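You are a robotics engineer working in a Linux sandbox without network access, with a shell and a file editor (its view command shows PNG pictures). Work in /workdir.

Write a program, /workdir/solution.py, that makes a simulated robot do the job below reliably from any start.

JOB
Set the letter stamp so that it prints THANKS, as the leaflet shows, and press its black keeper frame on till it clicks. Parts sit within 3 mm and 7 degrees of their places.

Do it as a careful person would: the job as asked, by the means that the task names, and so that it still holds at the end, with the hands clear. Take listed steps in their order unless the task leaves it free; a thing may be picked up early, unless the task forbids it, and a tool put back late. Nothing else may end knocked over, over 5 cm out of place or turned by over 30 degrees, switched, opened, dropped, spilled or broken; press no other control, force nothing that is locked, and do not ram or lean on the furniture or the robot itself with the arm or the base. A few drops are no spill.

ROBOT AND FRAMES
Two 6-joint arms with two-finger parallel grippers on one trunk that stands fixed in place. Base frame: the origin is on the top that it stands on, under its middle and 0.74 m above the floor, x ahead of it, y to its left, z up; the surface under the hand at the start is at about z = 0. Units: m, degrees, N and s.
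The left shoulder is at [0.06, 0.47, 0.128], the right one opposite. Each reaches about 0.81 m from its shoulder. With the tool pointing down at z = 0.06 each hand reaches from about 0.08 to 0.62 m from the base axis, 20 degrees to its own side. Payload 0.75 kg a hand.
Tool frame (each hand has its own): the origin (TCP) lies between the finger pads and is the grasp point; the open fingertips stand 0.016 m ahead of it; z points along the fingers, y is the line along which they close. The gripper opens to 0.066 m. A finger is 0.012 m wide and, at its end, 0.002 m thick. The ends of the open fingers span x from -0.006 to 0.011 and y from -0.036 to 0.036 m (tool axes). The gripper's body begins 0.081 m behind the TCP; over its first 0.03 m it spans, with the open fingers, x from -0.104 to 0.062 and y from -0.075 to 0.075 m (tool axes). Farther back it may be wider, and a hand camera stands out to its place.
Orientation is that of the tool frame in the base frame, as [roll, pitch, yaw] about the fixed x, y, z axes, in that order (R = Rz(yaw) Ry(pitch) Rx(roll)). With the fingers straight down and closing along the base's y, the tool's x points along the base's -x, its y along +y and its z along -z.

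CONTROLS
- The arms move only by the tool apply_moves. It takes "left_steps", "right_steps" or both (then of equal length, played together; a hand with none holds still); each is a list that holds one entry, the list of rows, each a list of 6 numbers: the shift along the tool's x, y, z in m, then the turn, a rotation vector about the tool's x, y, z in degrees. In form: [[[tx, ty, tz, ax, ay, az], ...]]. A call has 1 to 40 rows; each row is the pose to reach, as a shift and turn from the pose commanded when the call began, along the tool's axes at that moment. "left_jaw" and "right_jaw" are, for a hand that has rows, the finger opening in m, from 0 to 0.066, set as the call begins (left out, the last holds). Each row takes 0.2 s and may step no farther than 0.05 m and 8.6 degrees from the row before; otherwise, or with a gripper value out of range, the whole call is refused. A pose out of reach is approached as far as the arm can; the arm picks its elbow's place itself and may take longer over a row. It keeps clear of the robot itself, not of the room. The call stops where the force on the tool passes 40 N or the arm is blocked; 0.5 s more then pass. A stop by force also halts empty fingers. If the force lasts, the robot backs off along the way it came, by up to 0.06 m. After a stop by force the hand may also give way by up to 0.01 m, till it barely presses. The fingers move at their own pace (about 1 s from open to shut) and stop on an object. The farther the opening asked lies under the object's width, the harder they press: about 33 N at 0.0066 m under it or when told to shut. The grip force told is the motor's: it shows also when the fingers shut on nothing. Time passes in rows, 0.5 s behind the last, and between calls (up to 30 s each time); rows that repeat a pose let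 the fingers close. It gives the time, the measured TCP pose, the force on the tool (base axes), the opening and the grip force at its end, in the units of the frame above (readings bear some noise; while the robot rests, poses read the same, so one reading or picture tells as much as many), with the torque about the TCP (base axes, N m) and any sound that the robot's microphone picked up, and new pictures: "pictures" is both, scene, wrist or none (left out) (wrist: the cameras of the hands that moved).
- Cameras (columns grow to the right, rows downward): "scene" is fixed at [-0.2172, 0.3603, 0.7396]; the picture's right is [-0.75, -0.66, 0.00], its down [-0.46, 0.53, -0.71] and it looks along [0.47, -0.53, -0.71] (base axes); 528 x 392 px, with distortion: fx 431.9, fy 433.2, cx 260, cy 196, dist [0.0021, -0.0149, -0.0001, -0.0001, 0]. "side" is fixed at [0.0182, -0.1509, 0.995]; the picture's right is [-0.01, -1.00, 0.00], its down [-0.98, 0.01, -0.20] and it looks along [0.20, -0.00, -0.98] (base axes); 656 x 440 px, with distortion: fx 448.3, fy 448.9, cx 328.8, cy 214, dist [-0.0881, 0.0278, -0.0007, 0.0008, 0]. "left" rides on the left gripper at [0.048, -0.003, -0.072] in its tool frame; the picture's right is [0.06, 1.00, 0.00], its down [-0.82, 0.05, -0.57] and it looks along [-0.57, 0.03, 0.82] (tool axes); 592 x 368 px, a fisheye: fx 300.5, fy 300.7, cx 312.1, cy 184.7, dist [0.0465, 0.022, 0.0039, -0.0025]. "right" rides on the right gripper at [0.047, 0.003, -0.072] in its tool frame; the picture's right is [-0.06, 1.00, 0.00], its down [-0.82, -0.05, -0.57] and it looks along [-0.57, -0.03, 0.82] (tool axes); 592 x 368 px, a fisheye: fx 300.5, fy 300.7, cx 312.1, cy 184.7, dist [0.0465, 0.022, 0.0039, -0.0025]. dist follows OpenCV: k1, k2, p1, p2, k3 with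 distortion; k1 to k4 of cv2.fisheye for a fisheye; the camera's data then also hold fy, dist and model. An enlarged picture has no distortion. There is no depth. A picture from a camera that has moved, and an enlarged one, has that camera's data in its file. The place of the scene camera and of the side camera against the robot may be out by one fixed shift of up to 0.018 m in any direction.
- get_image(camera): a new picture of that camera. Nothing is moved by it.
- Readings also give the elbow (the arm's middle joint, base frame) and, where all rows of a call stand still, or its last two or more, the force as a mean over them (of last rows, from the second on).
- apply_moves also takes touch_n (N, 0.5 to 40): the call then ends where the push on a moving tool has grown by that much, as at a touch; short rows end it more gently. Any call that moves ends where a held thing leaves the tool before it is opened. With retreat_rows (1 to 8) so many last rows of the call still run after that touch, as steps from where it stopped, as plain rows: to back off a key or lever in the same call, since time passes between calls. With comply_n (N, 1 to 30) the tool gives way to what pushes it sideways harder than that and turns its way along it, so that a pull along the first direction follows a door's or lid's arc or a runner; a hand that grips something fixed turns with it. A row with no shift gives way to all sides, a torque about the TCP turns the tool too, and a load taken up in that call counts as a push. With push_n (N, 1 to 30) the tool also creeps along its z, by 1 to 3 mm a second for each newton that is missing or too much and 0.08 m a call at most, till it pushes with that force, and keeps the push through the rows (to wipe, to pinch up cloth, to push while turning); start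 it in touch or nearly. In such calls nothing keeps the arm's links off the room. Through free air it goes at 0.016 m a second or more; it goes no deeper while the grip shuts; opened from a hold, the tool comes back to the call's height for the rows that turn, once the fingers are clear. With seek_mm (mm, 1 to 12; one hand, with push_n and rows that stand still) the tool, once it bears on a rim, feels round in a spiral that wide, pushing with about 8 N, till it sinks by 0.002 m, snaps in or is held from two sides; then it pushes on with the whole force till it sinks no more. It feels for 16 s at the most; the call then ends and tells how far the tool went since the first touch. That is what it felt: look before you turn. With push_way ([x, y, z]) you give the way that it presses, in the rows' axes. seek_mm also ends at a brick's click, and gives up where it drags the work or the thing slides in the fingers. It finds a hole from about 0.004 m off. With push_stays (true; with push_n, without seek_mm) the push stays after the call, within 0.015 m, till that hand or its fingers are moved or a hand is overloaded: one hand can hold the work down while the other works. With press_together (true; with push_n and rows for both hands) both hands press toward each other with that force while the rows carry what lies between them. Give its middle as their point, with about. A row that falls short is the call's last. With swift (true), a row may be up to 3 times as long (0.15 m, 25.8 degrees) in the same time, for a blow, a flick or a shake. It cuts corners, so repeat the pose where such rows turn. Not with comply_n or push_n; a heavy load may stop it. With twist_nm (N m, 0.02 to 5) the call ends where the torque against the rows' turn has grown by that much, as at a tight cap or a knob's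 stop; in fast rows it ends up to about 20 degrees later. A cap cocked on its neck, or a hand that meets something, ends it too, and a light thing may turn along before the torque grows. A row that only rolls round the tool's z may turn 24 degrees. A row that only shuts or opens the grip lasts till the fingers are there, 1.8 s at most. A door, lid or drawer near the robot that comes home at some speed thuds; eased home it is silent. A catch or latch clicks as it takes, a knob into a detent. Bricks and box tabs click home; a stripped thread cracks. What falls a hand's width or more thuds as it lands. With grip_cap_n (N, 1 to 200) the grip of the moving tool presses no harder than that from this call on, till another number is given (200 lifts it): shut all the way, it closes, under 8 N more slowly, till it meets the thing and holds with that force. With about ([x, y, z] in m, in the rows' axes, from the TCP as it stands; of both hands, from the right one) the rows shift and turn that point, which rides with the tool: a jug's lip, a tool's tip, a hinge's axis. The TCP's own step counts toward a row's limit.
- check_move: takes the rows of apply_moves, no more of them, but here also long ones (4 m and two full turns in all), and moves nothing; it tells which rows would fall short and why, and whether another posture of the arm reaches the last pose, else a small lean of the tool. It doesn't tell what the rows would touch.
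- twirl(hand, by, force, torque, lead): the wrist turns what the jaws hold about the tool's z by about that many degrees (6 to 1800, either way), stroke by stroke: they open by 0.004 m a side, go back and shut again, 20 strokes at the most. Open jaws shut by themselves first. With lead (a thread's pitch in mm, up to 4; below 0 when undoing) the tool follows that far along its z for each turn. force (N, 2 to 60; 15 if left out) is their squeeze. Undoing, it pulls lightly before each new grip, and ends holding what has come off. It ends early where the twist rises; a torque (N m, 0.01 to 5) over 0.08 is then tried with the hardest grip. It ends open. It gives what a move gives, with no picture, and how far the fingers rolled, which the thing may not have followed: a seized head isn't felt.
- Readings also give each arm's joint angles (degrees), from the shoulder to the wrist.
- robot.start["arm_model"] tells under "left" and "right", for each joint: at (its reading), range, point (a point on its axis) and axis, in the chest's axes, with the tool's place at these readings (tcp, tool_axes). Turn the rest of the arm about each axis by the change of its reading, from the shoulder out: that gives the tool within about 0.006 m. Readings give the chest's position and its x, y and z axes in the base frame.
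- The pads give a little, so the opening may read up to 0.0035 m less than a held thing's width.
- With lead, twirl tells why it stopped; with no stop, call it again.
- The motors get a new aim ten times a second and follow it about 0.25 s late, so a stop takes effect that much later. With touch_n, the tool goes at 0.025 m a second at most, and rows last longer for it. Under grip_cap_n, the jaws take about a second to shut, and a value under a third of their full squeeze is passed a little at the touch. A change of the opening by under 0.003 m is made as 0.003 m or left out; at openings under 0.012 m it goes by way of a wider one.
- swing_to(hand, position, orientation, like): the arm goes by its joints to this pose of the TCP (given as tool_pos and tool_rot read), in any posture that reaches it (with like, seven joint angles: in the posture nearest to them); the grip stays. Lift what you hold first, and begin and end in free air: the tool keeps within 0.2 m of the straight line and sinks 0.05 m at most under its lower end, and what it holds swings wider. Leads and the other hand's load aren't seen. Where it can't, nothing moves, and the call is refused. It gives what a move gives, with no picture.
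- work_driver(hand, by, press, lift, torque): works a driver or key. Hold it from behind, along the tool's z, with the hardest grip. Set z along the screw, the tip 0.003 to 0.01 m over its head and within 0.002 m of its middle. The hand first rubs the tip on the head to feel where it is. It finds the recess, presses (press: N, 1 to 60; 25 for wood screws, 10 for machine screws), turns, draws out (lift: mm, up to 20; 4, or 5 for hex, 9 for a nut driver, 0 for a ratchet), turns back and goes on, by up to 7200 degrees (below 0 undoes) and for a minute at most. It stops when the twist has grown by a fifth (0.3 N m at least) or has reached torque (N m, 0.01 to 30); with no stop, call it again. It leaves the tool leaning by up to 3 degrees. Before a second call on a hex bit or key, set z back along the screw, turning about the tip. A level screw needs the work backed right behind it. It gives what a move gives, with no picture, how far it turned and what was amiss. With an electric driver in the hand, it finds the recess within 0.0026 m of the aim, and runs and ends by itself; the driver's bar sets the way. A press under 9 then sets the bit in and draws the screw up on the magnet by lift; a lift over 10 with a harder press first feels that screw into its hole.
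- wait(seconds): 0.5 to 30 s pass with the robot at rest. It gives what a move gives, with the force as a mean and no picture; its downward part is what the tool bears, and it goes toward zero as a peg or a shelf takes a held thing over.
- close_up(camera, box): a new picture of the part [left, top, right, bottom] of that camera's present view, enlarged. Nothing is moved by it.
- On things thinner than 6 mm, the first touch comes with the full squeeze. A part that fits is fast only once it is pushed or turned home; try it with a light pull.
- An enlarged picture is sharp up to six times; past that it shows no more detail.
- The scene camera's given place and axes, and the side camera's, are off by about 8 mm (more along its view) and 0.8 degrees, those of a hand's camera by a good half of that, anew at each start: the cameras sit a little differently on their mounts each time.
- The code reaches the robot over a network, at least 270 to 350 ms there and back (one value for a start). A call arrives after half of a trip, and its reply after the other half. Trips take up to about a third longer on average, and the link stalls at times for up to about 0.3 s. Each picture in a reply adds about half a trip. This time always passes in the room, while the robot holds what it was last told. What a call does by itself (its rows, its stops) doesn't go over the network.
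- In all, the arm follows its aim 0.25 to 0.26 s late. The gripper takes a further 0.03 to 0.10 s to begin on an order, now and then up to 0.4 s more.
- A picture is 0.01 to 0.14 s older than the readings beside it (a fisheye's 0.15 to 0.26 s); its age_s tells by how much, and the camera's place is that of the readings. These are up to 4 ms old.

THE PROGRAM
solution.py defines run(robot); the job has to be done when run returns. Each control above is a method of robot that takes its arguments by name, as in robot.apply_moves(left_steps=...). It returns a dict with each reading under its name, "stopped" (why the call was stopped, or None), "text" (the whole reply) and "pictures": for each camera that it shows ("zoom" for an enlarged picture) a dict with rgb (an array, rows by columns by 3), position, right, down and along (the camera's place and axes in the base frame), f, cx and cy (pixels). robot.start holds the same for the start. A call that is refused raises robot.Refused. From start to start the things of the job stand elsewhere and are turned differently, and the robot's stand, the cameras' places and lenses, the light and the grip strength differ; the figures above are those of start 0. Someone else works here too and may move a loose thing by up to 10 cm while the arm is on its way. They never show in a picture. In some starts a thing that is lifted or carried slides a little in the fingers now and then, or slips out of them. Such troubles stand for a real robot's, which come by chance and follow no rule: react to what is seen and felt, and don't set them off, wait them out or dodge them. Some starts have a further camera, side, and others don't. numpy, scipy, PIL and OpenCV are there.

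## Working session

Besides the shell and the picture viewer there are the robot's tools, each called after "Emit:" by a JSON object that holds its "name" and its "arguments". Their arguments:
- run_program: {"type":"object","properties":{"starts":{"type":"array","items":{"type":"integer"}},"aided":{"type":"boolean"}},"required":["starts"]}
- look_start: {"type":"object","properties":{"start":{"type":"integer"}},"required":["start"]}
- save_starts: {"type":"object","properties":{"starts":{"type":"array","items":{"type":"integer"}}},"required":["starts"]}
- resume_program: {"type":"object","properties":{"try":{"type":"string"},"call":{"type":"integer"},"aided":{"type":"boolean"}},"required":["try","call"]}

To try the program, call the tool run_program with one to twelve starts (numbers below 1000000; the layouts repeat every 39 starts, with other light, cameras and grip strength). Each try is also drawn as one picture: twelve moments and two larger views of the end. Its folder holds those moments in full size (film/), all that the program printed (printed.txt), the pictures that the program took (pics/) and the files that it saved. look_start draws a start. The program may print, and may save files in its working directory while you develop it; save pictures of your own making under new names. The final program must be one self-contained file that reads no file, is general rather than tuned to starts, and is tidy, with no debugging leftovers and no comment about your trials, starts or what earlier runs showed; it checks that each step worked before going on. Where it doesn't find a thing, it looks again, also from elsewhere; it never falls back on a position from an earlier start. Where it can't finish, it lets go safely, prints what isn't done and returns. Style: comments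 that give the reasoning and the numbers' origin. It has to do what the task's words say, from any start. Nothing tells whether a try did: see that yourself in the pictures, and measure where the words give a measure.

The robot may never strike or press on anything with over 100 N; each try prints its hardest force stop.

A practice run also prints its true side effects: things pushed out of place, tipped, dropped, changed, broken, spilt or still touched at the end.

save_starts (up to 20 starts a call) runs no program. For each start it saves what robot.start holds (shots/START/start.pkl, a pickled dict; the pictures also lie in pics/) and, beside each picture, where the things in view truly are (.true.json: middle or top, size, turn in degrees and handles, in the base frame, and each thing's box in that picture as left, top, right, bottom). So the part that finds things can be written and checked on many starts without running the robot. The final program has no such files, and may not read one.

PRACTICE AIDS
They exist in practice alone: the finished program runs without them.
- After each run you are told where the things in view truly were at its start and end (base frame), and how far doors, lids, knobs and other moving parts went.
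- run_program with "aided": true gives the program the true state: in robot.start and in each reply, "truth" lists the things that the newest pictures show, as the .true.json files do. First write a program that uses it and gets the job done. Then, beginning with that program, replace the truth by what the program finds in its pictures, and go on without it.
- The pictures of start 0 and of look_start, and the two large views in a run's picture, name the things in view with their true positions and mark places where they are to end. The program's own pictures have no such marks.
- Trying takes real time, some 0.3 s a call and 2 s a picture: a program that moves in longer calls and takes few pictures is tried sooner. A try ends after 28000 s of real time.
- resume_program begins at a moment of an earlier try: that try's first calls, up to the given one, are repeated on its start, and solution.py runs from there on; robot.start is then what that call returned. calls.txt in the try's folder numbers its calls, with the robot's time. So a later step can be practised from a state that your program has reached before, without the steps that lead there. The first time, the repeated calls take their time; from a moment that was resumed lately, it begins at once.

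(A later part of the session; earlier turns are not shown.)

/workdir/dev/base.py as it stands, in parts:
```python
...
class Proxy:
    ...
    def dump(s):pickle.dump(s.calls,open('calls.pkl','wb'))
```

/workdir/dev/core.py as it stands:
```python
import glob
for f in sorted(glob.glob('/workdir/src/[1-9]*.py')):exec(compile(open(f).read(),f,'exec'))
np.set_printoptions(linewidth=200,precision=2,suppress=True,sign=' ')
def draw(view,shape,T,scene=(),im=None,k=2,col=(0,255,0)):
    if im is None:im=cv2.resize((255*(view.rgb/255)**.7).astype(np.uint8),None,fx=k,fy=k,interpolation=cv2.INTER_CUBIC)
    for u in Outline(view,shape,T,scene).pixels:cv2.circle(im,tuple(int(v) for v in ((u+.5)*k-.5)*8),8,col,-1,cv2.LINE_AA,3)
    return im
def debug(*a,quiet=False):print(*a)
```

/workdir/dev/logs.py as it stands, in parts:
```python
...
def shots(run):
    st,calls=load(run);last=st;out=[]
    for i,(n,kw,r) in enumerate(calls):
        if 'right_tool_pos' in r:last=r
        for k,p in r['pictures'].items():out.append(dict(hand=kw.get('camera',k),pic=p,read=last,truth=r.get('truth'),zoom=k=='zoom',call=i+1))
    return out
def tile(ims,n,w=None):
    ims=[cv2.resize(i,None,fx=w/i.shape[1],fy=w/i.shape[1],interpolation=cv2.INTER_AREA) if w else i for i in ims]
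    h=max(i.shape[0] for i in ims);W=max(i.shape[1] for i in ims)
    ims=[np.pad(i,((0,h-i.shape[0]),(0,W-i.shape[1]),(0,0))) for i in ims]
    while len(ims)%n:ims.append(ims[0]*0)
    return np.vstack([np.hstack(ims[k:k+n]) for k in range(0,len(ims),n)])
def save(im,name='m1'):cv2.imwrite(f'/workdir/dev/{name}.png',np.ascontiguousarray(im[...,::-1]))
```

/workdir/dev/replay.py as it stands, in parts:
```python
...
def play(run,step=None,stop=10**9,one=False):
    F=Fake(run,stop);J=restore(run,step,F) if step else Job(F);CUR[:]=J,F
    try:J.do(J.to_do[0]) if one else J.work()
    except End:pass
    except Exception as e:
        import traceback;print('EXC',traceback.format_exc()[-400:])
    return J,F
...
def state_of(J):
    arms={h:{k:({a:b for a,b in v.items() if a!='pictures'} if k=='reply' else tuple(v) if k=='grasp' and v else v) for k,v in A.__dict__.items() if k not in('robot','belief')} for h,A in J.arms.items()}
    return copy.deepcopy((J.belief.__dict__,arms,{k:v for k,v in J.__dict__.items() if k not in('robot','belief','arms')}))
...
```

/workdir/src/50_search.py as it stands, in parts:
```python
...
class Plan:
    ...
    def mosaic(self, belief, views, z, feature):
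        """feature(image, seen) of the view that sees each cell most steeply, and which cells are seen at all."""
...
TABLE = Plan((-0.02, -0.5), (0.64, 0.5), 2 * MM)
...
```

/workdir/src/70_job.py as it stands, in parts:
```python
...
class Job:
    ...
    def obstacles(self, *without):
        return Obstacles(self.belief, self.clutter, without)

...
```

View /workdir/dev/m1.png

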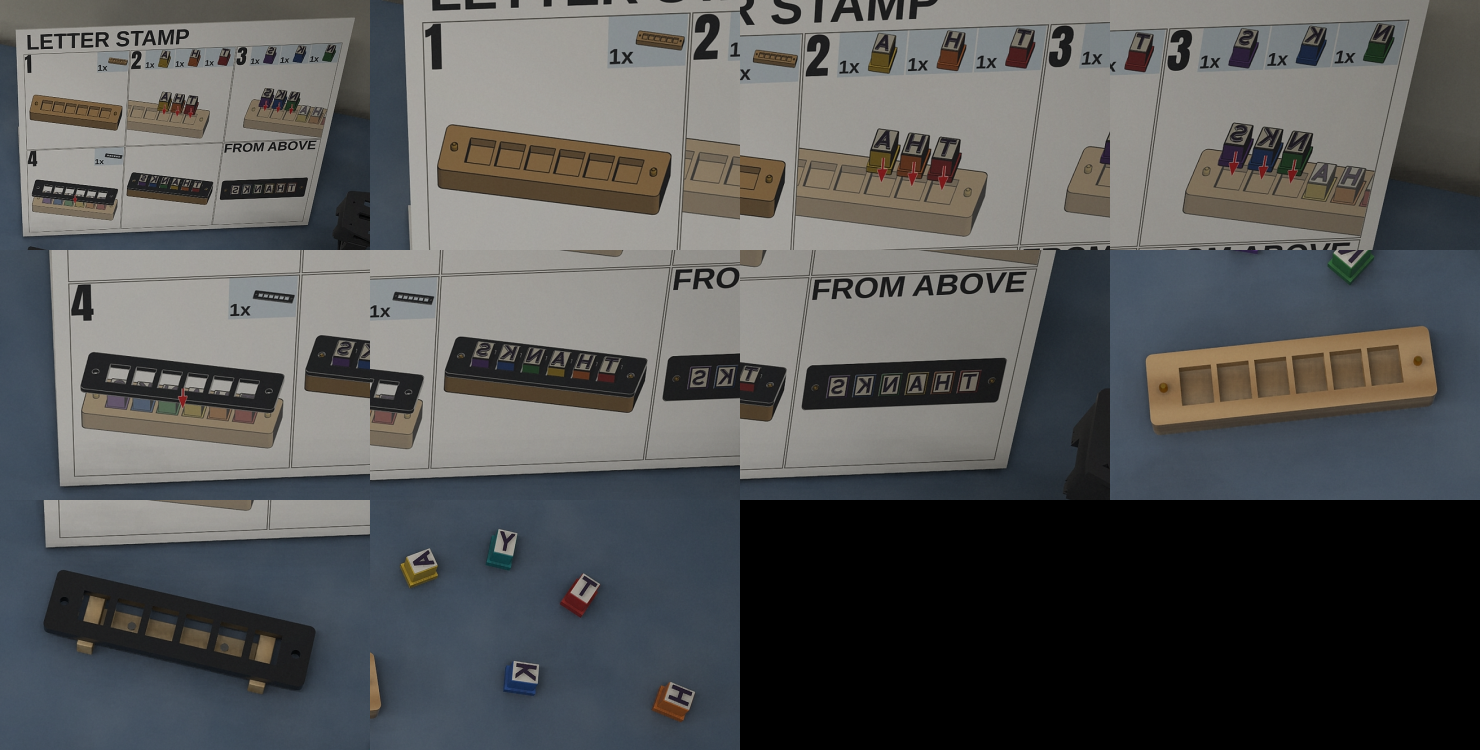

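Emit:
{"name": "run_program", "arguments": {"starts": [127,128,130,131,132,133,136,137,138,139,140,142]}}

```text
start 127: the program ran to its end; ended at 576 s after 254 calls; force stops 0; side effects: none; picture: runs/020_start127/film.png
truly, at the start (base frame, m): maple stamp mount middle [0.178, 0.038, 0.016], turned 40.0 degrees; red letter block middle [0.193, -0.21, 0.015], turned 178.0 degrees; orange letter block middle [0.312, -0.111, 0.015], turned -167.0 degrees; yellow letter block middle [0.211, -0.102, 0.015], turned -42.0 degrees; green letter block middle [0.31, -0.353, 0.015], turned 28.0 degrees; blue letter block middle [0.048, -0.169, 0.015], turned 176.0 degrees; purple letter block middle [0.362, -0.259, 0.015], turned 1.0 degrees; black keeper frame middle [0.36, -0.06, 0.015], turned -90.0 degrees; treats chalkboard middle [0.375, 0.37, 0.072], turned -90.0 degrees; terrazzo sign foot middle [0.28, 0.54, 0.016], turned -90.0 degrees; white ball finial middle [0.245, 0.38, 0.011], turned -90.0 degrees; leaflet middle [0.594, 0.63, 0.133], turned -90.0 degrees; teal letter block middle [0.303, -0.2, 0.015], turned -90.0 degrees; white ball finial middle [0.245, 0.322, 0.011], turned -90.0 degrees; grooved post middle [0.317, 0.725, 0.08], turned 0.0 degrees; grooved post middle [0.253, 0.725, 0.08], turned 0.0 degrees
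truly, at the end (base frame, m): maple stamp mount middle [0.177, 0.036, 0.016], turned 40.0 degrees; red letter block middle [0.134, 0.0, 0.031], turned -140.0 degrees; orange letter block middle [0.151, 0.014, 0.031], turned 40.0 degrees; yellow letter block middle [0.168, 0.028, 0.031], turned -140.0 degrees; green letter block middle [0.185, 0.042, 0.031], turned 40.0 degrees; blue letter block middle [0.202, 0.057, 0.031], turned -140.0 degrees; purple letter block middle [0.219, 0.071, 0.031], turned 40.0 degrees; black keeper frame middle [0.177, 0.036, 0.028], turned -140.0 degrees; treats chalkboard middle [0.375, 0.37, 0.072], turned -90.0 degrees; white ball finial middle [0.245, 0.38, 0.011], turned -90.0 degrees; white ball finial middle [0.245, 0.322, 0.011], turned -90.0 degrees; terrazzo sign foot middle [0.28, 0.54, 0.016], turned -90.0 degrees; teal letter block middle [0.303, -0.2, 0.015], turned -90.0 degrees; pink letter block middle [0.303, 0.14, 0.015], turned -90.0 degrees; grooved post middle [0.317, 0.725, 0.08], turned 0.0 degrees; grooved post middle [0.253, 0.725, 0.08], turned 0.0 degrees
78 slide [-0.3  0.2 -3.2  0.9 -1.1  0.1]
170 nudged [ 1.2  1.4  8.9  0.3 -0.6 -0.1]
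178 after True [-0.6 -0.7  5.5  0.7 -0.2  0.1]
178 keeper: keeper does not sit right
192 hold 0.78 16
212 nudged [-0.2 -0.8 18.3 -0.4  0.1  0.1]
214 keeper: keeper did not go in
249 # apply_moves {'heard': 'snap'}
250 pressed right 0.004 21 [0.8, 3.8, 21.8]
252 The stamp is set and its keeper has clicked.

start 128: the program ran to its end; ended at 480 s after 206 calls; force stops 0; side effects: none; picture: runs/020_start128/film.png
truly, at the start (base frame, m): maple stamp mount middle [0.153, 0.007, 0.016], turned -7.0 degrees; red letter block middle [0.311, -0.143, 0.015], turned 171.0 degrees; orange letter block middle [0.382, -0.185, 0.015], turned 50.0 degrees; yellow letter block middle [0.241, 0.119, 0.015], turned 41.0 degrees; green letter block middle [0.104, -0.272, 0.015], turned 133.0 degrees; blue letter block middle [0.255, 0.165, 0.015], turned -137.0 degrees; purple letter block middle [0.262, -0.069, 0.015], turned 163.0 degrees; black keeper frame middle [0.36, -0.06, 0.015], turned -90.0 degrees; treats chalkboard middle [0.375, 0.37, 0.072], turned -90.0 degrees; terrazzo sign foot middle [0.28, 0.54, 0.016], turned -90.0 degrees; leaflet middle [0.594, 0.63, 0.133], turned -90.0 degrees; white ball finial middle [0.245, 0.38, 0.011], turned -90.0 degrees; grooved post middle [0.317, 0.725, 0.08], turned 0.0 degrees; white ball finial middle [0.245, 0.322, 0.011], turned -90.0 degrees; grooved post middle [0.253, 0.725, 0.08], turned 0.0 degrees; teal letter block middle [0.303, -0.2, 0.015], turned -90.0 degrees
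truly, at the end (base frame, m): maple stamp mount middle [0.154, 0.007, 0.016], turned -7.0 degrees; red letter block middle [0.208, 0.001, 0.031], turned -7.0 degrees; orange letter block middle [0.187, 0.003, 0.031], turned 173.0 degrees; yellow letter block middle [0.165, 0.006, 0.031], turned -7.0 degrees; green letter block middle [0.143, 0.008, 0.031], turned -7.0 degrees; blue letter block middle [0.121, 0.011, 0.031], turned -7.0 degrees; purple letter block middle [0.1, 0.014, 0.031], turned 173.0 degrees; black keeper frame middle [0.154, 0.007, 0.028], turned 173.0 degrees; treats chalkboard middle [0.375, 0.37, 0.072], turned -90.0 degrees; white ball finial middle [0.245, 0.38, 0.011], turned -90.0 degrees; white ball finial middle [0.245, 0.322, 0.011], turned -90.0 degrees; terrazzo sign foot middle [0.28, 0.54, 0.016], turned -90.0 degrees; teal letter block middle [0.303, -0.2, 0.015], turned -90.0 degrees; pink letter block middle [0.303, 0.14, 0.015], turned -90.0 degrees; grooved post middle [0.317, 0.725, 0.08], turned 0.0 degrees; leaflet middle [0.582, -0.137, 0.133], turned -85.0 degrees
83 slide [ 0.2 -0.1  1.5 -0.8  1.8  0. ]
89 N right 2.6 
118 K: the fingers closed to 0 mm on K
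120 K: K is not where it was
122 moved K [0.174 0.174] 0.85
133 slide [-0.3  0.2 -2.2  0.1 -0.5 -0. ]
201 # apply_moves {'heard': 'snap'}
202 pressed right 0.004 25 [-0.6, 0.4, 24.4]
204 The stamp is set and its keeper has clicked.

start 130: the program ran to its end; ended at 105 s after 36 calls; force stops 0; side effects: none; picture: runs/020_start130/film.png
truly, at the start (base frame, m): maple stamp mount middle [0.239, -0.145, 0.016], turned -83.0 degrees; red letter block middle [0.379, 0.195, 0.015], turned -83.0 degrees; orange letter block middle [0.395, -0.326, 0.015], turned -71.0 degrees; yellow letter block middle [0.352, 0.054, 0.015], turned -93.0 degrees; green letter block middle [0.229, 0.057, 0.015], turned 126.0 degrees; blue letter block middle [0.221, 0.163, 0.015], turned 113.0 degrees; purple letter block middle [0.162, 0.051, 0.015], turned 78.0 degrees; black keeper frame middle [0.36, -0.06, 0.015], turned -90.0 degrees; treats chalkboard middle [0.375, 0.37, 0.072], turned -90.0 degrees; terrazzo sign foot middle [0.28, 0.54, 0.016], turned -90.0 degrees; white ball finial middle [0.245, 0.38, 0.011], turned -90.0 degrees; leaflet middle [0.594, 0.63, 0.133], turned -90.0 degrees; grooved post middle [0.317, 0.725, 0.08], turned 0.0 degrees; white ball finial middle [0.245, 0.322, 0.011], turned -90.0 degrees; teal letter block middle [0.303, -0.2, 0.015], turned -90.0 degrees; grooved post middle [0.253, 0.725, 0.08], turned 0.0 degrees
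truly, at the end (base frame, m): maple stamp mount middle [0.239, -0.145, 0.016], turned -83.0 degrees; red letter block middle [0.421, 0.262, 0.015], turned -82.0 degrees; orange letter block middle [0.395, -0.326, 0.015], turned -71.0 degrees; yellow letter block middle [0.352, 0.054, 0.015], turned -93.0 degrees; green letter block middle [0.229, 0.057, 0.015], turned 126.0 degrees; blue letter block middle [0.221, 0.163, 0.015], turned 113.0 degrees; purple letter block middle [0.162, 0.051, 0.015], turned 78.0 degrees; black keeper frame middle [0.36, -0.06, 0.015], turned -90.0 degrees; treats chalkboard middle [0.375, 0.37, 0.072], turned -90.0 degrees; white ball finial middle [0.245, 0.38, 0.011], turned -90.0 degrees; white ball finial middle [0.245, 0.322, 0.011], turned -90.0 degrees; terrazzo sign foot middle [0.28, 0.54, 0.016], turned -90.0 degrees; teal letter block middle [0.303, -0.2, 0.015], turned -90.0 degrees; pink letter block middle [0.303, 0.14, 0.015], turned -90.0 degrees; grooved post middle [0.317, 0.725, 0.08], turned 0.0 degrees; grooved post middle [0.253, 0.725, 0.08], turned 0.0 degrees
31 T: T is not where it was
34 moved T [0.418 0.265] 0.92
34 Stopped, as there is no way to bring T to its place. Not done: T, H, A, N, K, S, keeper, click.

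start 131: the program ran to its end; ended at 451 s after 193 calls; force stops 0; side effects: none; picture: runs/020_start131/film.png
truly, at the start (base frame, m): maple stamp mount middle [0.155, -0.236, 0.016], turned -136.0 degrees; red letter block middle [0.415, -0.08, 0.015], turned -90.0 degrees; orange letter block middle [0.418, -0.261, 0.015], turned 39.0 degrees; yellow letter block middle [0.089, 0.069, 0.015], turned -170.0 degrees; green letter block middle [0.162, -0.058, 0.015], turned 75.0 degrees; blue letter block middle [0.308, -0.035, 0.015], turned -124.0 degrees; purple letter block middle [0.249, -0.05, 0.015], turned -152.0 degrees; black keeper frame middle [0.362, -0.06, 0.015], turned -89.0 degrees; treats chalkboard middle [0.375, 0.37, 0.072], turned -90.0 degrees; terrazzo sign foot middle [0.28, 0.54, 0.016], turned -90.0 degrees; white ball finial middle [0.245, 0.38, 0.011], turned -90.0 degrees; leaflet middle [0.594, 0.63, 0.133], turned -90.0 degrees; white ball finial middle [0.245, 0.322, 0.011], turned -90.0 degrees; grooved post middle [0.317, 0.725, 0.08], turned 0.0 degrees; grooved post middle [0.253, 0.725, 0.08], turned 0.0 degrees; pink letter block middle [0.303, 0.14, 0.015], turned -90.0 degrees
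truly, at the end (base frame, m): maple stamp mount middle [0.156, -0.236, 0.016], turned -136.0 degrees; red letter block middle [0.195, -0.199, 0.031], turned 44.0 degrees; orange letter block middle [0.179, -0.214, 0.031], turned 44.0 degrees; yellow letter block middle [0.163, -0.229, 0.031], turned 44.0 degrees; green letter block middle [0.148, -0.245, 0.031], turned 44.0 degrees; blue letter block middle [0.132, -0.26, 0.031], turned 44.0 degrees; purple letter block middle [0.116, -0.275, 0.031], turned 44.0 degrees; black keeper frame middle [0.156, -0.236, 0.028], turned -136.0 degrees; treats chalkboard middle [0.375, 0.37, 0.072], turned -90.0 degrees; white ball finial middle [0.245, 0.38, 0.011], turned -90.0 degrees; white ball finial middle [0.245, 0.322, 0.011], turned -90.0 degrees; terrazzo sign foot middle [0.28, 0.54, 0.016], turned -90.0 degrees; teal letter block middle [0.303, -0.2, 0.015], turned -90.0 degrees; pink letter block middle [0.303, 0.14, 0.015], turned -90.0 degrees; grooved post middle [0.317, 0.725, 0.08], turned 0.0 degrees; grooved post middle [0.253, 0.725, 0.08], turned 0.0 degrees
188 # apply_moves {'heard': 'snap'}
189 pressed right 0.004 29 [-1.8, -0.1, 23.2]
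191 The stamp is set and its keeper has clicked.

start 132: the program ran to its end; ended at 589 s after 238 calls; force stops 0; side effects: none; picture: runs/020_start132/film.png
truly, at the start (base frame, m): maple stamp mount middle [0.281, -0.032, 0.016], turned -95.0 degrees; red letter block middle [0.148, 0.03, 0.015], turned 112.0 degrees; orange letter block middle [0.165, -0.124, 0.015], turned 1.0 degrees; yellow letter block middle [0.163, -0.174, 0.015], turned 21.0 degrees; green letter block middle [0.036, -0.199, 0.015], turned 130.0 degrees; blue letter block middle [0.197, -0.229, 0.015], turned -126.0 degrees; purple letter block middle [0.341, 0.241, 0.015], turned 71.0 degrees; black keeper frame middle [0.36, -0.06, 0.015], turned -90.0 degrees; pink letter block middle [0.303, 0.14, 0.015], turned -90.0 degrees; teal letter block middle [0.303, -0.2, 0.015], turned -90.0 degrees; leaflet middle [0.524, -0.115, 0.133], turned -87.0 degrees; treats chalkboard middle [0.375, 0.37, 0.072], turned -90.0 degrees; white ball finial middle [0.245, 0.322, 0.011], turned -90.0 degrees; white ball finial middle [0.245, 0.38, 0.011], turned -90.0 degrees
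truly, at the end (base frame, m): maple stamp mount middle [0.279, -0.033, 0.016], turned -95.0 degrees; red letter block middle [0.283, 0.021, 0.031], turned 85.0 degrees; orange letter block middle [0.282, 0.0, 0.031], turned 85.0 degrees; yellow letter block middle [0.28, -0.022, 0.031], turned 85.0 degrees; green letter block middle [0.278, -0.044, 0.031], turned -94.0 degrees; blue letter block middle [0.277, -0.066, 0.031], turned 85.0 degrees; purple letter block middle [0.275, -0.088, 0.031], turned -94.0 degrees; black keeper frame middle [0.279, -0.033, 0.028], turned -95.0 degrees; treats chalkboard middle [0.375, 0.37, 0.072], turned -90.0 degrees; white ball finial middle [0.245, 0.38, 0.011], turned -90.0 degrees; white ball finial middle [0.245, 0.322, 0.011], turned -90.0 degrees; terrazzo sign foot middle [0.28, 0.54, 0.016], turned -90.0 degrees; teal letter block middle [0.303, -0.2, 0.015], turned -90.0 degrees; pink letter block middle [0.303, 0.14, 0.015], turned -90.0 degrees; leaflet middle [0.524, -0.115, 0.133], turned -87.0 degrees; grooved post middle [0.317, 0.725, 0.08], turned 0.0 degrees
38 slide [ 0.8 -0.1  1.9  0.1  1.3 -0.1]
140 S left 2.3 
158 nudged [ 2.2  0.6 -0.8  0.4 -1.   0.4]
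189 nudged [ 0.4 -0.1 11.7 -0.1 -0.   0.1]
192 hold 0.57 14
192 slide [-0.2 -0.   0.3 -0.   6.5  0.1]
192 keeper: keeper has slid in the fingers
233 # apply_moves {'heard': 'snap'}
234 pressed right 0.004 25 [0.4, 1.7, 24.2]
236 The stamp is set and its keeper has clicked.

start 133: the program ran to its end; ended at 535 s after 226 calls; force stops 0; side effects: none; picture: runs/020_start133/film.png
truly, at the start (base frame, m): maple stamp mount middle [0.145, 0.053, 0.016], turned -7.0 degrees; red letter block middle [0.255, 0.147, 0.015], turned -14.0 degrees; orange letter block middle [0.348, -0.343, 0.015], turned 114.0 degrees; yellow letter block middle [0.3, 0.062, 0.015], turned -14.0 degrees; green letter block middle [0.345, -0.229, 0.015], turned -123.0 degrees; blue letter block middle [0.26, -0.221, 0.015], turned -119.0 degrees; purple letter block middle [0.281, -0.044, 0.015], turned -150.0 degrees; black keeper frame middle [0.36, -0.06, 0.015], turned -90.0 degrees; pink letter block middle [0.303, 0.14, 0.015], turned -90.0 degrees; leaflet middle [0.571, -0.142, 0.133], turned -89.0 degrees; teal letter block middle [0.303, -0.2, 0.015], turned -90.0 degrees; treats chalkboard middle [0.375, 0.37, 0.072], turned -90.0 degrees; white ball finial middle [0.245, 0.322, 0.011], turned -90.0 degrees; white ball finial middle [0.245, 0.38, 0.011], turned -90.0 degrees
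truly, at the end (base frame, m): maple stamp mount middle [0.145, 0.05, 0.016], turned -8.0 degrees; red letter block middle [0.091, 0.057, 0.031], turned 172.0 degrees; orange letter block middle [0.113, 0.055, 0.031], turned -8.0 degrees; yellow letter block middle [0.134, 0.052, 0.031], turned 172.0 degrees; green letter block middle [0.156, 0.049, 0.031], turned -8.0 degrees; blue letter block middle [0.178, 0.046, 0.031], turned 172.0 degrees; purple letter block middle [0.2, 0.043, 0.031], turned 172.0 degrees; black keeper frame middle [0.145, 0.05, 0.028], turned -8.0 degrees; treats chalkboard middle [0.375, 0.37, 0.072], turned -90.0 degrees; white ball finial middle [0.245, 0.38, 0.011], turned -90.0 degrees; white ball finial middle [0.245, 0.322, 0.011], turned -90.0 degrees; terrazzo sign foot middle [0.28, 0.54, 0.016], turned -90.0 degrees; teal letter block middle [0.303, -0.2, 0.015], turned -90.0 degrees; pink letter block middle [0.303, 0.14, 0.015], turned -90.0 degrees; leaflet middle [0.571, -0.142, 0.133], turned -89.0 degrees; grooved post middle [0.317, 0.725, 0.08], turned 0.0 degrees
39 slide [ 0.2 -0.2 -2.  -0.  -0.1 -0. ]
67 nudged [-0.3  1.7  0.3  0.8 -0.  -0.1]
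175 slide [ 0.3 -0.1 -5.3 -0.3  0.5 -0.1]
182 nudged [ 0.1 -1.7 17.9 -0.6 -0.1 -0.1]
184 keeper: keeper did not go in
221 # apply_moves {'heard': 'snap'}
222 pressed right -0.004 25 [-0.2, -2.0, 22.3]
224 The stamp is set and its keeper has clicked.

start 136: the program ran to its end; ended at 586 s after 247 calls; force stops 0; side effects: none; picture: runs/020_start136/film.png
truly, at the start (base frame, m): maple stamp mount middle [0.155, -0.116, 0.016], turned -140.0 degrees; red letter block middle [0.42, 0.079, 0.015], turned -10.0 degrees; orange letter block middle [0.125, -0.226, 0.015], turned 17.0 degrees; yellow letter block middle [0.294, -0.12, 0.015], turned -118.0 degrees; green letter block middle [0.181, -0.263, 0.015], turned 80.0 degrees; blue letter block middle [0.287, -0.4, 0.015], turned -31.0 degrees; purple letter block middle [0.297, -0.067, 0.015], turned 99.0 degrees; black keeper frame middle [0.36, -0.11, 0.015], turned -90.0 degrees; treats chalkboard middle [0.375, 0.32, 0.072], turned -90.0 degrees; terrazzo sign foot middle [0.28, 0.49, 0.016], turned -90.0 degrees; leaflet middle [0.594, 0.58, 0.133], turned -90.0 degrees; grooved post middle [0.317, 0.675, 0.08], turned 0.0 degrees; teal letter block middle [0.303, -0.25, 0.015], turned -90.0 degrees; grooved post middle [0.253, 0.675, 0.08], turned 0.0 degrees; white ball finial middle [0.245, 0.33, 0.011], turned -90.0 degrees; white ball finial middle [0.245, 0.272, 0.011], turned -90.0 degrees
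truly, at the end (base frame, m): maple stamp mount middle [0.155, -0.115, 0.016], turned -141.0 degrees; red letter block middle [0.197, -0.08, 0.031], turned 39.0 degrees; orange letter block middle [0.18, -0.094, 0.031], turned -141.0 degrees; yellow letter block middle [0.163, -0.108, 0.031], turned 39.0 degrees; green letter block middle [0.146, -0.122, 0.031], turned -141.0 degrees; blue letter block middle [0.129, -0.136, 0.031], turned 39.0 degrees; purple letter block middle [0.112, -0.15, 0.031], turned -141.0 degrees; black keeper frame middle [0.155, -0.115, 0.028], turned 39.0 degrees; treats chalkboard middle [0.375, 0.32, 0.072], turned -90.0 degrees; white ball finial middle [0.245, 0.33, 0.011], turned -90.0 degrees; terrazzo sign foot middle [0.28, 0.49, 0.016], turned -90.0 degrees; white ball finial middle [0.245, 0.272, 0.011], turned -90.0 degrees; teal letter block middle [0.303, -0.25, 0.015], turned -90.0 degrees; grooved post middle [0.317, 0.675, 0.08], turned 0.0 degrees; grooved post middle [0.253, 0.675, 0.08], turned 0.0 degrees; pink letter block middle [0.303, 0.09, 0.015], turned -90.0 degrees
27 T left 2.6 
49 nudged [ 0.7  0.4  0.8  0.4 -0.3 -0.1]
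66 slide [-0.   0.4  1.   0.3 -2.1  0.2]
73 nudged [ 1.   0.4  1.5  0.7 -0.4 -0.1]
88 slide [-0.7  0.  -2.   0.3 -0.7 -0.2]
181 nudged [ 0.1  1.2 17.3  0.2 -0.2 -0.1]
183 keeper: keeper did not go in
207 nudged [-0.9 -1.  17.9 -0.2  0.4  0.2]
209 keeper: keeper did not go in
242 # apply_moves {'heard': 'snap'}
243 pressed right 0.004 25 [-1.1, -2.7, 22.4]
245 The stamp is set and its keeper has clicked.

start 137: the program ran to its end; ended at 536 s after 235 calls; force stops 0; side effects: none; picture: runs/020_start137/film.png
truly, at the start (base frame, m): maple stamp mount middle [0.244, -0.022, 0.016], turned -97.0 degrees; red letter block middle [0.288, -0.14, 0.015], turned 62.0 degrees; orange letter block middle [0.2, -0.144, 0.015], turned -78.0 degrees; yellow letter block middle [0.157, 0.26, 0.015], turned -128.0 degrees; green letter block middle [0.262, -0.216, 0.015], turned 167.0 degrees; blue letter block middle [0.422, -0.201, 0.015], turned 36.0 degrees; purple letter block middle [0.376, -0.2, 0.015], turned 175.0 degrees; black keeper frame middle [0.36, -0.06, 0.015], turned -90.0 degrees; pink letter block middle [0.303, 0.14, 0.015], turned -90.0 degrees; teal letter block middle [0.303, -0.2, 0.015], turned -90.0 degrees; leaflet middle [0.565, -0.03, 0.133], turned -90.0 degrees; white ball finial middle [0.245, 0.322, 0.011], turned -90.0 degrees; treats chalkboard middle [0.375, 0.37, 0.072], turned -90.0 degrees; white ball finial middle [0.245, 0.38, 0.011], turned -90.0 degrees
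truly, at the end (base frame, m): maple stamp mount middle [0.245, -0.025, 0.016], turned -96.0 degrees; red letter block middle [0.25, 0.03, 0.031], turned 83.0 degrees; orange letter block middle [0.248, 0.008, 0.031], turned 84.0 degrees; yellow letter block middle [0.245, -0.014, 0.031], turned 84.0 degrees; green letter block middle [0.243, -0.036, 0.031], turned 84.0 degrees; blue letter block middle [0.241, -0.057, 0.031], turned 84.0 degrees; purple letter block middle [0.238, -0.079, 0.031], turned -96.0 degrees; black keeper frame middle [0.245, -0.025, 0.028], turned -97.0 degrees; treats chalkboard middle [0.375, 0.37, 0.072], turned -90.0 degrees; white ball finial middle [0.245, 0.38, 0.011], turned -90.0 degrees; white ball finial middle [0.245, 0.322, 0.011], turned -90.0 degrees; terrazzo sign foot middle [0.28, 0.54, 0.016], turned -90.0 degrees; teal letter block middle [0.303, -0.2, 0.015], turned -90.0 degrees; pink letter block middle [0.303, 0.14, 0.015], turned -90.0 degrees; grooved post middle [0.317, 0.725, 0.08], turned 0.0 degrees; grooved post middle [0.253, 0.725, 0.08], turned 0.0 degrees
96 slide [-0.8  0.2 -2.8 -0.2  0.7  0.1]
212 hold 0.47 29
212 slide [ 0.  -0.  -5.4 -0.2  0.2  0. ]
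230 # apply_moves {'heard': 'snap'}
231 pressed right 0.004 25 [-3.1, -6.6, 23.0]
233 The stamp is set and its keeper has clicked.

start 138: the program ran to its end; ended at 507 s after 221 calls; force stops 0; side effects: none; picture: runs/020_start138/film.png
truly, at the start (base frame, m): maple stamp mount middle [0.17, 0.043, 0.016], turned 8.0 degrees; red letter block middle [0.152, 0.16, 0.015], turned 55.0 degrees; orange letter block middle [0.173, -0.274, 0.015], turned -4.0 degrees; yellow letter block middle [0.211, 0.152, 0.015], turned -10.0 degrees; green letter block middle [0.125, -0.306, 0.015], turned 21.0 degrees; blue letter block middle [0.101, -0.049, 0.015], turned 49.0 degrees; purple letter block middle [0.36, -0.161, 0.015], turned -102.0 degrees; black keeper frame middle [0.31, -0.06, 0.015], turned -90.0 degrees; treats chalkboard middle [0.325, 0.37, 0.072], turned -90.0 degrees; leaflet middle [0.544, 0.63, 0.133], turned -90.0 degrees; terrazzo sign foot middle [0.23, 0.54, 0.016], turned -90.0 degrees; teal letter block middle [0.253, -0.2, 0.015], turned -90.0 degrees; white ball finial middle [0.195, 0.38, 0.011], turned -90.0 degrees; grooved post middle [0.267, 0.725, 0.08], turned 0.0 degrees; white ball finial middle [0.195, 0.322, 0.011], turned -90.0 degrees; grooved post middle [0.203, 0.725, 0.08], turned 0.0 degrees
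truly, at the end (base frame, m): maple stamp mount middle [0.169, 0.038, 0.016], turned 9.0 degrees; red letter block middle [0.223, 0.046, 0.031], turned 9.0 degrees; orange letter block middle [0.201, 0.043, 0.031], turned -171.0 degrees; yellow letter block middle [0.179, 0.039, 0.031], turned 9.0 degrees; green letter block middle [0.157, 0.036, 0.031], turned 9.0 degrees; blue letter block middle [0.136, 0.032, 0.031], turned 9.0 degrees; purple letter block middle [0.114, 0.029, 0.031], turned 9.0 degrees; black keeper frame middle [0.169, 0.038, 0.028], turned -171.0 degrees; treats chalkboard middle [0.325, 0.37, 0.072], turned -90.0 degrees; white ball finial middle [0.195, 0.38, 0.011], turned -90.0 degrees; white ball finial middle [0.195, 0.322, 0.011], turned -90.0 degrees; terrazzo sign foot middle [0.23, 0.54, 0.016], turned -90.0 degrees; teal letter block middle [0.253, -0.2, 0.015], turned -90.0 degrees; pink letter block middle [0.253, 0.14, 0.015], turned -90.0 degrees; grooved post middle [0.267, 0.725, 0.08], turned 0.0 degrees; leaflet middle [0.544, 0.63, 0.133], turned -90.0 degrees
97 N right 3.2 
133 K: mount is not where it was
216 # apply_moves {'heard': 'snap'}
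217 pressed right 0.004 25 [2.8, 7.7, 25.6]
219 The stamp is set and its keeper has clicked.

start 139: the program ran to its end; ended at 452 s after 192 calls; force stops 0; side effects: none; picture: runs/020_start139/film.png
truly, at the start (base frame, m): maple stamp mount middle [0.114, -0.026, 0.016], turned 69.0 degrees; red letter block middle [0.258, -0.238, 0.015], turned -133.0 degrees; orange letter block middle [0.328, -0.375, 0.015], turned 78.0 degrees; yellow letter block middle [0.209, -0.152, 0.015], turned 4.0 degrees; green letter block middle [0.311, -0.09, 0.015], turned 19.0 degrees; blue letter block middle [0.157, -0.253, 0.015], turned 71.0 degrees; purple letter block middle [0.251, -0.021, 0.015], turned -178.0 degrees; black keeper frame middle [0.36, -0.16, 0.015], turned -90.0 degrees; pink letter block middle [0.303, 0.04, 0.015], turned -90.0 degrees; teal letter block middle [0.303, -0.3, 0.015], turned -90.0 degrees; white ball finial middle [0.245, 0.222, 0.011], turned -90.0 degrees; treats chalkboard middle [0.375, 0.27, 0.072], turned -90.0 degrees; white ball finial middle [0.245, 0.28, 0.011], turned -90.0 degrees; leaflet middle [0.607, -0.125, 0.133], turned -91.0 degrees
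truly, at the end (base frame, m): maple stamp mount middle [0.114, -0.024, 0.016], turned 69.0 degrees; red letter block middle [0.134, 0.027, 0.031], turned 69.0 degrees; orange letter block middle [0.126, 0.006, 0.031], turned -111.0 degrees; yellow letter block middle [0.118, -0.014, 0.031], turned 68.0 degrees; green letter block middle [0.11, -0.035, 0.031], turned -111.0 degrees; blue letter block middle [0.102, -0.055, 0.031], turned 69.0 degrees; purple letter block middle [0.094, -0.075, 0.031], turned -111.0 degrees; black keeper frame middle [0.114, -0.024, 0.028], turned -111.0 degrees; treats chalkboard middle [0.375, 0.27, 0.072], turned -90.0 degrees; terrazzo sign foot middle [0.28, 0.44, 0.016], turned -90.0 degrees; teal letter block middle [0.303, -0.3, 0.015], turned -90.0 degrees; white ball finial middle [0.245, 0.28, 0.011], turned -90.0 degrees; white ball finial middle [0.245, 0.222, 0.011], turned -90.0 degrees; grooved post middle [0.317, 0.625, 0.08], turned 0.0 degrees; grooved post middle [0.253, 0.625, 0.08], turned 0.0 degrees; leaflet middle [0.594, 0.53, 0.133], turned -90.0 degrees
27 moved Y [ 0.307 -0.318] 0.95
187 # apply_moves {'heard': 'snap'}
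188 pressed right 0.006 21 [-0.1, 4.2, 23.1]
190 The stamp is set and its keeper has clicked.

start 140: the program ran to its end; ended at 467 s after 197 calls; force stops 0; side effects: none; picture: runs/020_start140/film.png
truly, at the start (base frame, m): maple stamp mount middle [0.139, -0.147, 0.016], turned -63.0 degrees; red letter block middle [0.226, 0.134, 0.015], turned 147.0 degrees; orange letter block middle [0.3, -0.306, 0.015], turned -161.0 degrees; yellow letter block middle [0.152, 0.136, 0.015], turned -74.0 degrees; green letter block middle [0.424, -0.288, 0.015], turned 80.0 degrees; blue letter block middle [0.166, 0.004, 0.015], turned 50.0 degrees; purple letter block middle [0.285, -0.039, 0.015], turned 67.0 degrees; black keeper frame middle [0.36, -0.06, 0.015], turned -90.0 degrees; treats chalkboard middle [0.375, 0.37, 0.072], turned -90.0 degrees; terrazzo sign foot middle [0.28, 0.54, 0.016], turned -90.0 degrees; white ball finial middle [0.245, 0.38, 0.011], turned -90.0 degrees; leaflet middle [0.594, 0.63, 0.133], turned -90.0 degrees; grooved post middle [0.317, 0.725, 0.08], turned 0.0 degrees; white ball finial middle [0.245, 0.322, 0.011], turned -90.0 degrees; teal letter block middle [0.303, -0.2, 0.015], turned -90.0 degrees; grooved post middle [0.253, 0.725, 0.08], turned 0.0 degrees
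truly, at the end (base frame, m): maple stamp mount middle [0.138, -0.146, 0.016], turned -63.0 degrees; red letter block middle [0.113, -0.097, 0.031], turned 117.0 degrees; orange letter block middle [0.123, -0.117, 0.031], turned 117.0 degrees; yellow letter block middle [0.133, -0.136, 0.031], turned 116.0 degrees; green letter block middle [0.143, -0.156, 0.031], turned 117.0 degrees; blue letter block middle [0.153, -0.176, 0.031], turned 117.0 degrees; purple letter block middle [0.163, -0.195, 0.031], turned -63.0 degrees; black keeper frame middle [0.138, -0.146, 0.028], turned -63.0 degrees; treats chalkboard middle [0.375, 0.37, 0.072], turned -90.0 degrees; white ball finial middle [0.245, 0.38, 0.011], turned -90.0 degrees; white ball finial middle [0.245, 0.322, 0.011], turned -90.0 degrees; terrazzo sign foot middle [0.28, 0.54, 0.016], turned -90.0 degrees; teal letter block middle [0.303, -0.2, 0.015], turned -90.0 degrees; pink letter block middle [0.303, 0.14, 0.015], turned -90.0 degrees; grooved post middle [0.317, 0.725, 0.08], turned 0.0 degrees; grooved post middle [0.253, 0.725, 0.08], turned 0.0 degrees
70 A left 2.5 
192 # apply_moves {'heard': 'snap'}
193 pressed right 0.004 25 [0.3, 2.0, 25.5]
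195 The stamp is set and its keeper has clicked.

start 142: the program ran to its end; ended at 529 s after 221 calls; force stops 0; side effects: none; picture: runs/020_start142/film.png
truly, at the start (base frame, m): maple stamp mount middle [0.246, -0.033, 0.016], turned 89.0 degrees; red letter block middle [0.157, 0.229, 0.015], turned 177.0 degrees; orange letter block middle [0.107, -0.203, 0.015], turned -153.0 degrees; yellow letter block middle [0.187, -0.113, 0.015], turned -73.0 degrees; green letter block middle [0.267, -0.277, 0.015], turned 151.0 degrees; blue letter block middle [0.153, -0.37, 0.015], turned -139.0 degrees; purple letter block middle [0.238, 0.161, 0.015], turned -63.0 degrees; black keeper frame middle [0.355, -0.061, 0.015], turned -91.0 degrees; pink letter block middle [0.303, 0.14, 0.015], turned -90.0 degrees; teal letter block middle [0.303, -0.2, 0.015], turned -90.0 degrees; leaflet middle [0.53, -0.155, 0.133], turned -89.0 degrees; white ball finial middle [0.245, 0.322, 0.011], turned -90.0 degrees; treats chalkboard middle [0.375, 0.37, 0.072], turned -90.0 degrees; white ball finial middle [0.245, 0.38, 0.011], turned -90.0 degrees
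truly, at the end (base frame, m): maple stamp mount middle [0.244, -0.036, 0.016], turned 88.0 degrees; red letter block middle [0.246, 0.02, 0.031], turned 88.0 degrees; orange letter block middle [0.245, -0.003, 0.031], turned 88.0 degrees; yellow letter block middle [0.244, -0.025, 0.031], turned 88.0 degrees; green letter block middle [0.244, -0.047, 0.031], turned -92.0 degrees; blue letter block middle [0.243, -0.069, 0.031], turned 88.0 degrees; purple letter block middle [0.242, -0.091, 0.031], turned -92.0 degrees; black keeper frame middle [0.244, -0.036, 0.028], turned -92.0 degrees; treats chalkboard middle [0.375, 0.37, 0.072], turned -90.0 degrees; white ball finial middle [0.245, 0.38, 0.011], turned -90.0 degrees; white ball finial middle [0.245, 0.322, 0.011], turned -90.0 degrees; terrazzo sign foot middle [0.28, 0.54, 0.016], turned -90.0 degrees; teal letter block middle [0.303, -0.2, 0.015], turned -90.0 degrees; pink letter block middle [0.303, 0.14, 0.015], turned -90.0 degrees; leaflet middle [0.53, -0.155, 0.133], turned -89.0 degrees; grooved post middle [0.317, 0.725, 0.08], turned 0.0 degrees
115 slide [-0.2  0.3 -2.2  0.5  0.5 -0. ]
121 nudged [ 2.7 -0.8  1.  -0.3 -0.6  0.1]
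127 K right 5.6 
191 hold 0.91 36
216 # apply_moves {'heard': 'snap'}
217 pressed right 0.004 25 [-2.3, -5.9, 21.0]
219 The stamp is set and its keeper has clicked.
```

```bash
cd /workdir && for r in runs/019* runs/020*; do awk -v r=${r##*start} '/ keeper (left|right)/{p=1} p&&/ miss /{m=$0;n++} p&&/ entered /{print r,n,m,"|",$0;n=0} p&&/did not|slid in|does not/{print "   CAUGHT"}' $r/log.txt; done | sed 's/[0-9]* miss//; s/[0-9]* entered//' | tr -s ' '; cat > dev/t.py <<'E'
from replay import *
import core
core.debug=lambda *a,**k:None
run='020_start130'
V=[];rs=Job.read_survey
def r2(J,v):V.extend(v);rs(J,v)
Job.read_survey=r2
J,F=play(run,None,34);B=J.belief
pickle.dump(([(v.hand,v.lens,v.joints,v.width) for v in V],state_of(J)),open('/tmp/s130.pkl','wb'))
H=J.obstacles().heights;ims=[cv2.applyColorMap(np.clip(np.sqrt(H/.15)*255,0,255).astype(np.uint8),cv2.COLORMAP_JET)[::-1,:,::-1][:250]]
ims.append(TABLE.mosaic(B,V,0,lambda i,s:i)[0][::-1].astype(np.uint8)[:250])
S=[s for s in shots(run) if s['call'] in(10,12,31,33,34)]
save(tile(ims+[(255*(s['pic']['rgb']/255)**.75).astype(np.uint8) for s in S],3,480))
E
cd dev; python3 t.py
```

```text
118 3 0.5 [-0.4 0.1 22. 0. -0.1 0.1] | [-0.8 0. 13.2 -0.1 -0.1 0.2]
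120 2 0.5 [-0.5 -0.4 21.4 -0. 0. 0. ] | [-0.7 0.7 16.8 0.3 0. 0.1]
122 2 0.5 [-0.4 -0.1 19.5 -0.4 0.3 -0.2] | [-1.2 -0.5 15.1 -0.4 0.4 -0.1]
123 2 0.4 [ 0. 0.4 21.1 0.3 0.1 -0.1] | [ 0. 0.4 15. 0.3 0.1 -0.1]
124 2 0.5 [-0.4 0.1 21.1 -0.1 0.1 0.1] | [ 0.1 -0.3 14.8 -0.1 0.1 0.1]
126 3 0.3 [ 0.3 -0. 21.2 0.2 -0.1 0.1] | [ 1. 1.2 17.5 0.4 -0.2 0.1]
126 2 0.6 [ 0.4 0.4 21.5 0.1 -0.2 0. ] | [ 0.3 -0.4 14.4 0.1 -0.2 0. ]
65 1 0.6 [-0.6 -0.1 20.1 -0.3 0.2 0. ] | [-1.2 -0.1 17.6 -0.3 0.4 0. ]
95 3 0.4 [ 0. 0.2 21.4 -0.1 -0.1 0.2] | [ 0.5 0.1 15.1 -0. -0.1 0.2]
127 1 0.5 [-0. 0.3 19.7 -0. -0.3 -0.2] | [-0.5 -0.2 16.8 -0.1 -0.1 -0.2]
127 4 1.0 [ 0.8 -0.6 20. -0.5 -0.2 0.1] | [-0.1 -1.2 18.3 -0.5 0.1 0. ]
127 2 0.6 [-0.4 0.4 21.3 0. 0.1 0. ] | [-0.7 0.4 15.4 0.1 -0. 0.1]
128 1 0.6 [-0.3 0.3 21.7 -0.1 -0.2 0.1] | [ 0.1 0.7 14.9 -0. -0.2 0.1]
131 1 0.4 [-0.1 0.3 20.5 0.1 -0.2 -0.1] | [-0.1 0.4 15.9 0.1 -0.2 -0.2]
132 2 0.2 [-0.1 -0.2 22.3 -0.2 0.1 0. ] | [ 0.7 -0.6 16.7 -0.2 -0.1 0.1]
132 3 0.2 [-0. 0. 21.2 0.1 0.1 -0.1] | [ 0.3 -0.2 15.6 0.1 0. 0. ]
133 1 0.6 [ 0.3 -0.3 19.5 -0.3 -0.1 -0.1] | [ 0.1 -1.3 18.2 -0.5 -0.1 -0.1]
133 3 0.5 [-0.4 0.2 21.4 0.5 -0. 0.2] | [-0.4 0.6 15.6 0.5 -0. 0.2]
136 2 0.3 [-0.3 0. 21.4 -0.1 -0.2 -0.1] | [-0.1 1.2 17.4 0.2 -0.2 -0.3]
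136 3 0.5 [ 0.5 -0.1 20.8 0.2 -0.2 0.1] | [-1. -1.1 18. -0.1 0.2 0.1]
136 2 0.4 [ 0.3 0.3 22. 0. 0.1 0.1] | [-0. -0. 15. 0. 0.1 0.1]
137 3 0.1 [-0.1 -0. 15.8 -0.1 0.3 -0.1] | [-0.1 -0.1 14.3 -0.1 0.4 -0.1]
138 3 0.4 [-0.3 0.1 21.5 0.1 -0. -0.2] | [-0. 0.3 15.4 0.2 -0.1 -0.1]
139 2 0.5 [-0.4 -0.3 21.4 -0.1 0.1 -0. ] | [ 0.2 -0.3 14.5 -0.1 0.1 -0.1]
140 1 0.4 [-0. -0.1 21.5 0.1 0.6 -0.3] | [ 0.4 -0.5 15.3 0.1 0.6 -0.3]
142 2 0.5 [-0.4 -0.1 20.7 -0. -0.4 0.1] | [ 1. -0.8 15. -0. -0.4 0.1]
T: T is not where it was
EXC                       ~~~~~~^^
  File "/workdir/src/70_job.py", line 428, in work
    self.do(self.to_do[0])
    ~~~~~~~^^^^^^^^^^^^^^^
  File "/workdir/src/70_job.py", line 420, in do
    self.fit(step)
    ~~~~~~~~^^^^^^
  File "/workdir/src/70_job.py", line 334, in fit
    raise Unfinished(f"there is no way to bring {name} to its place")
core.Unfinished: there is no way to bring T to its place
```

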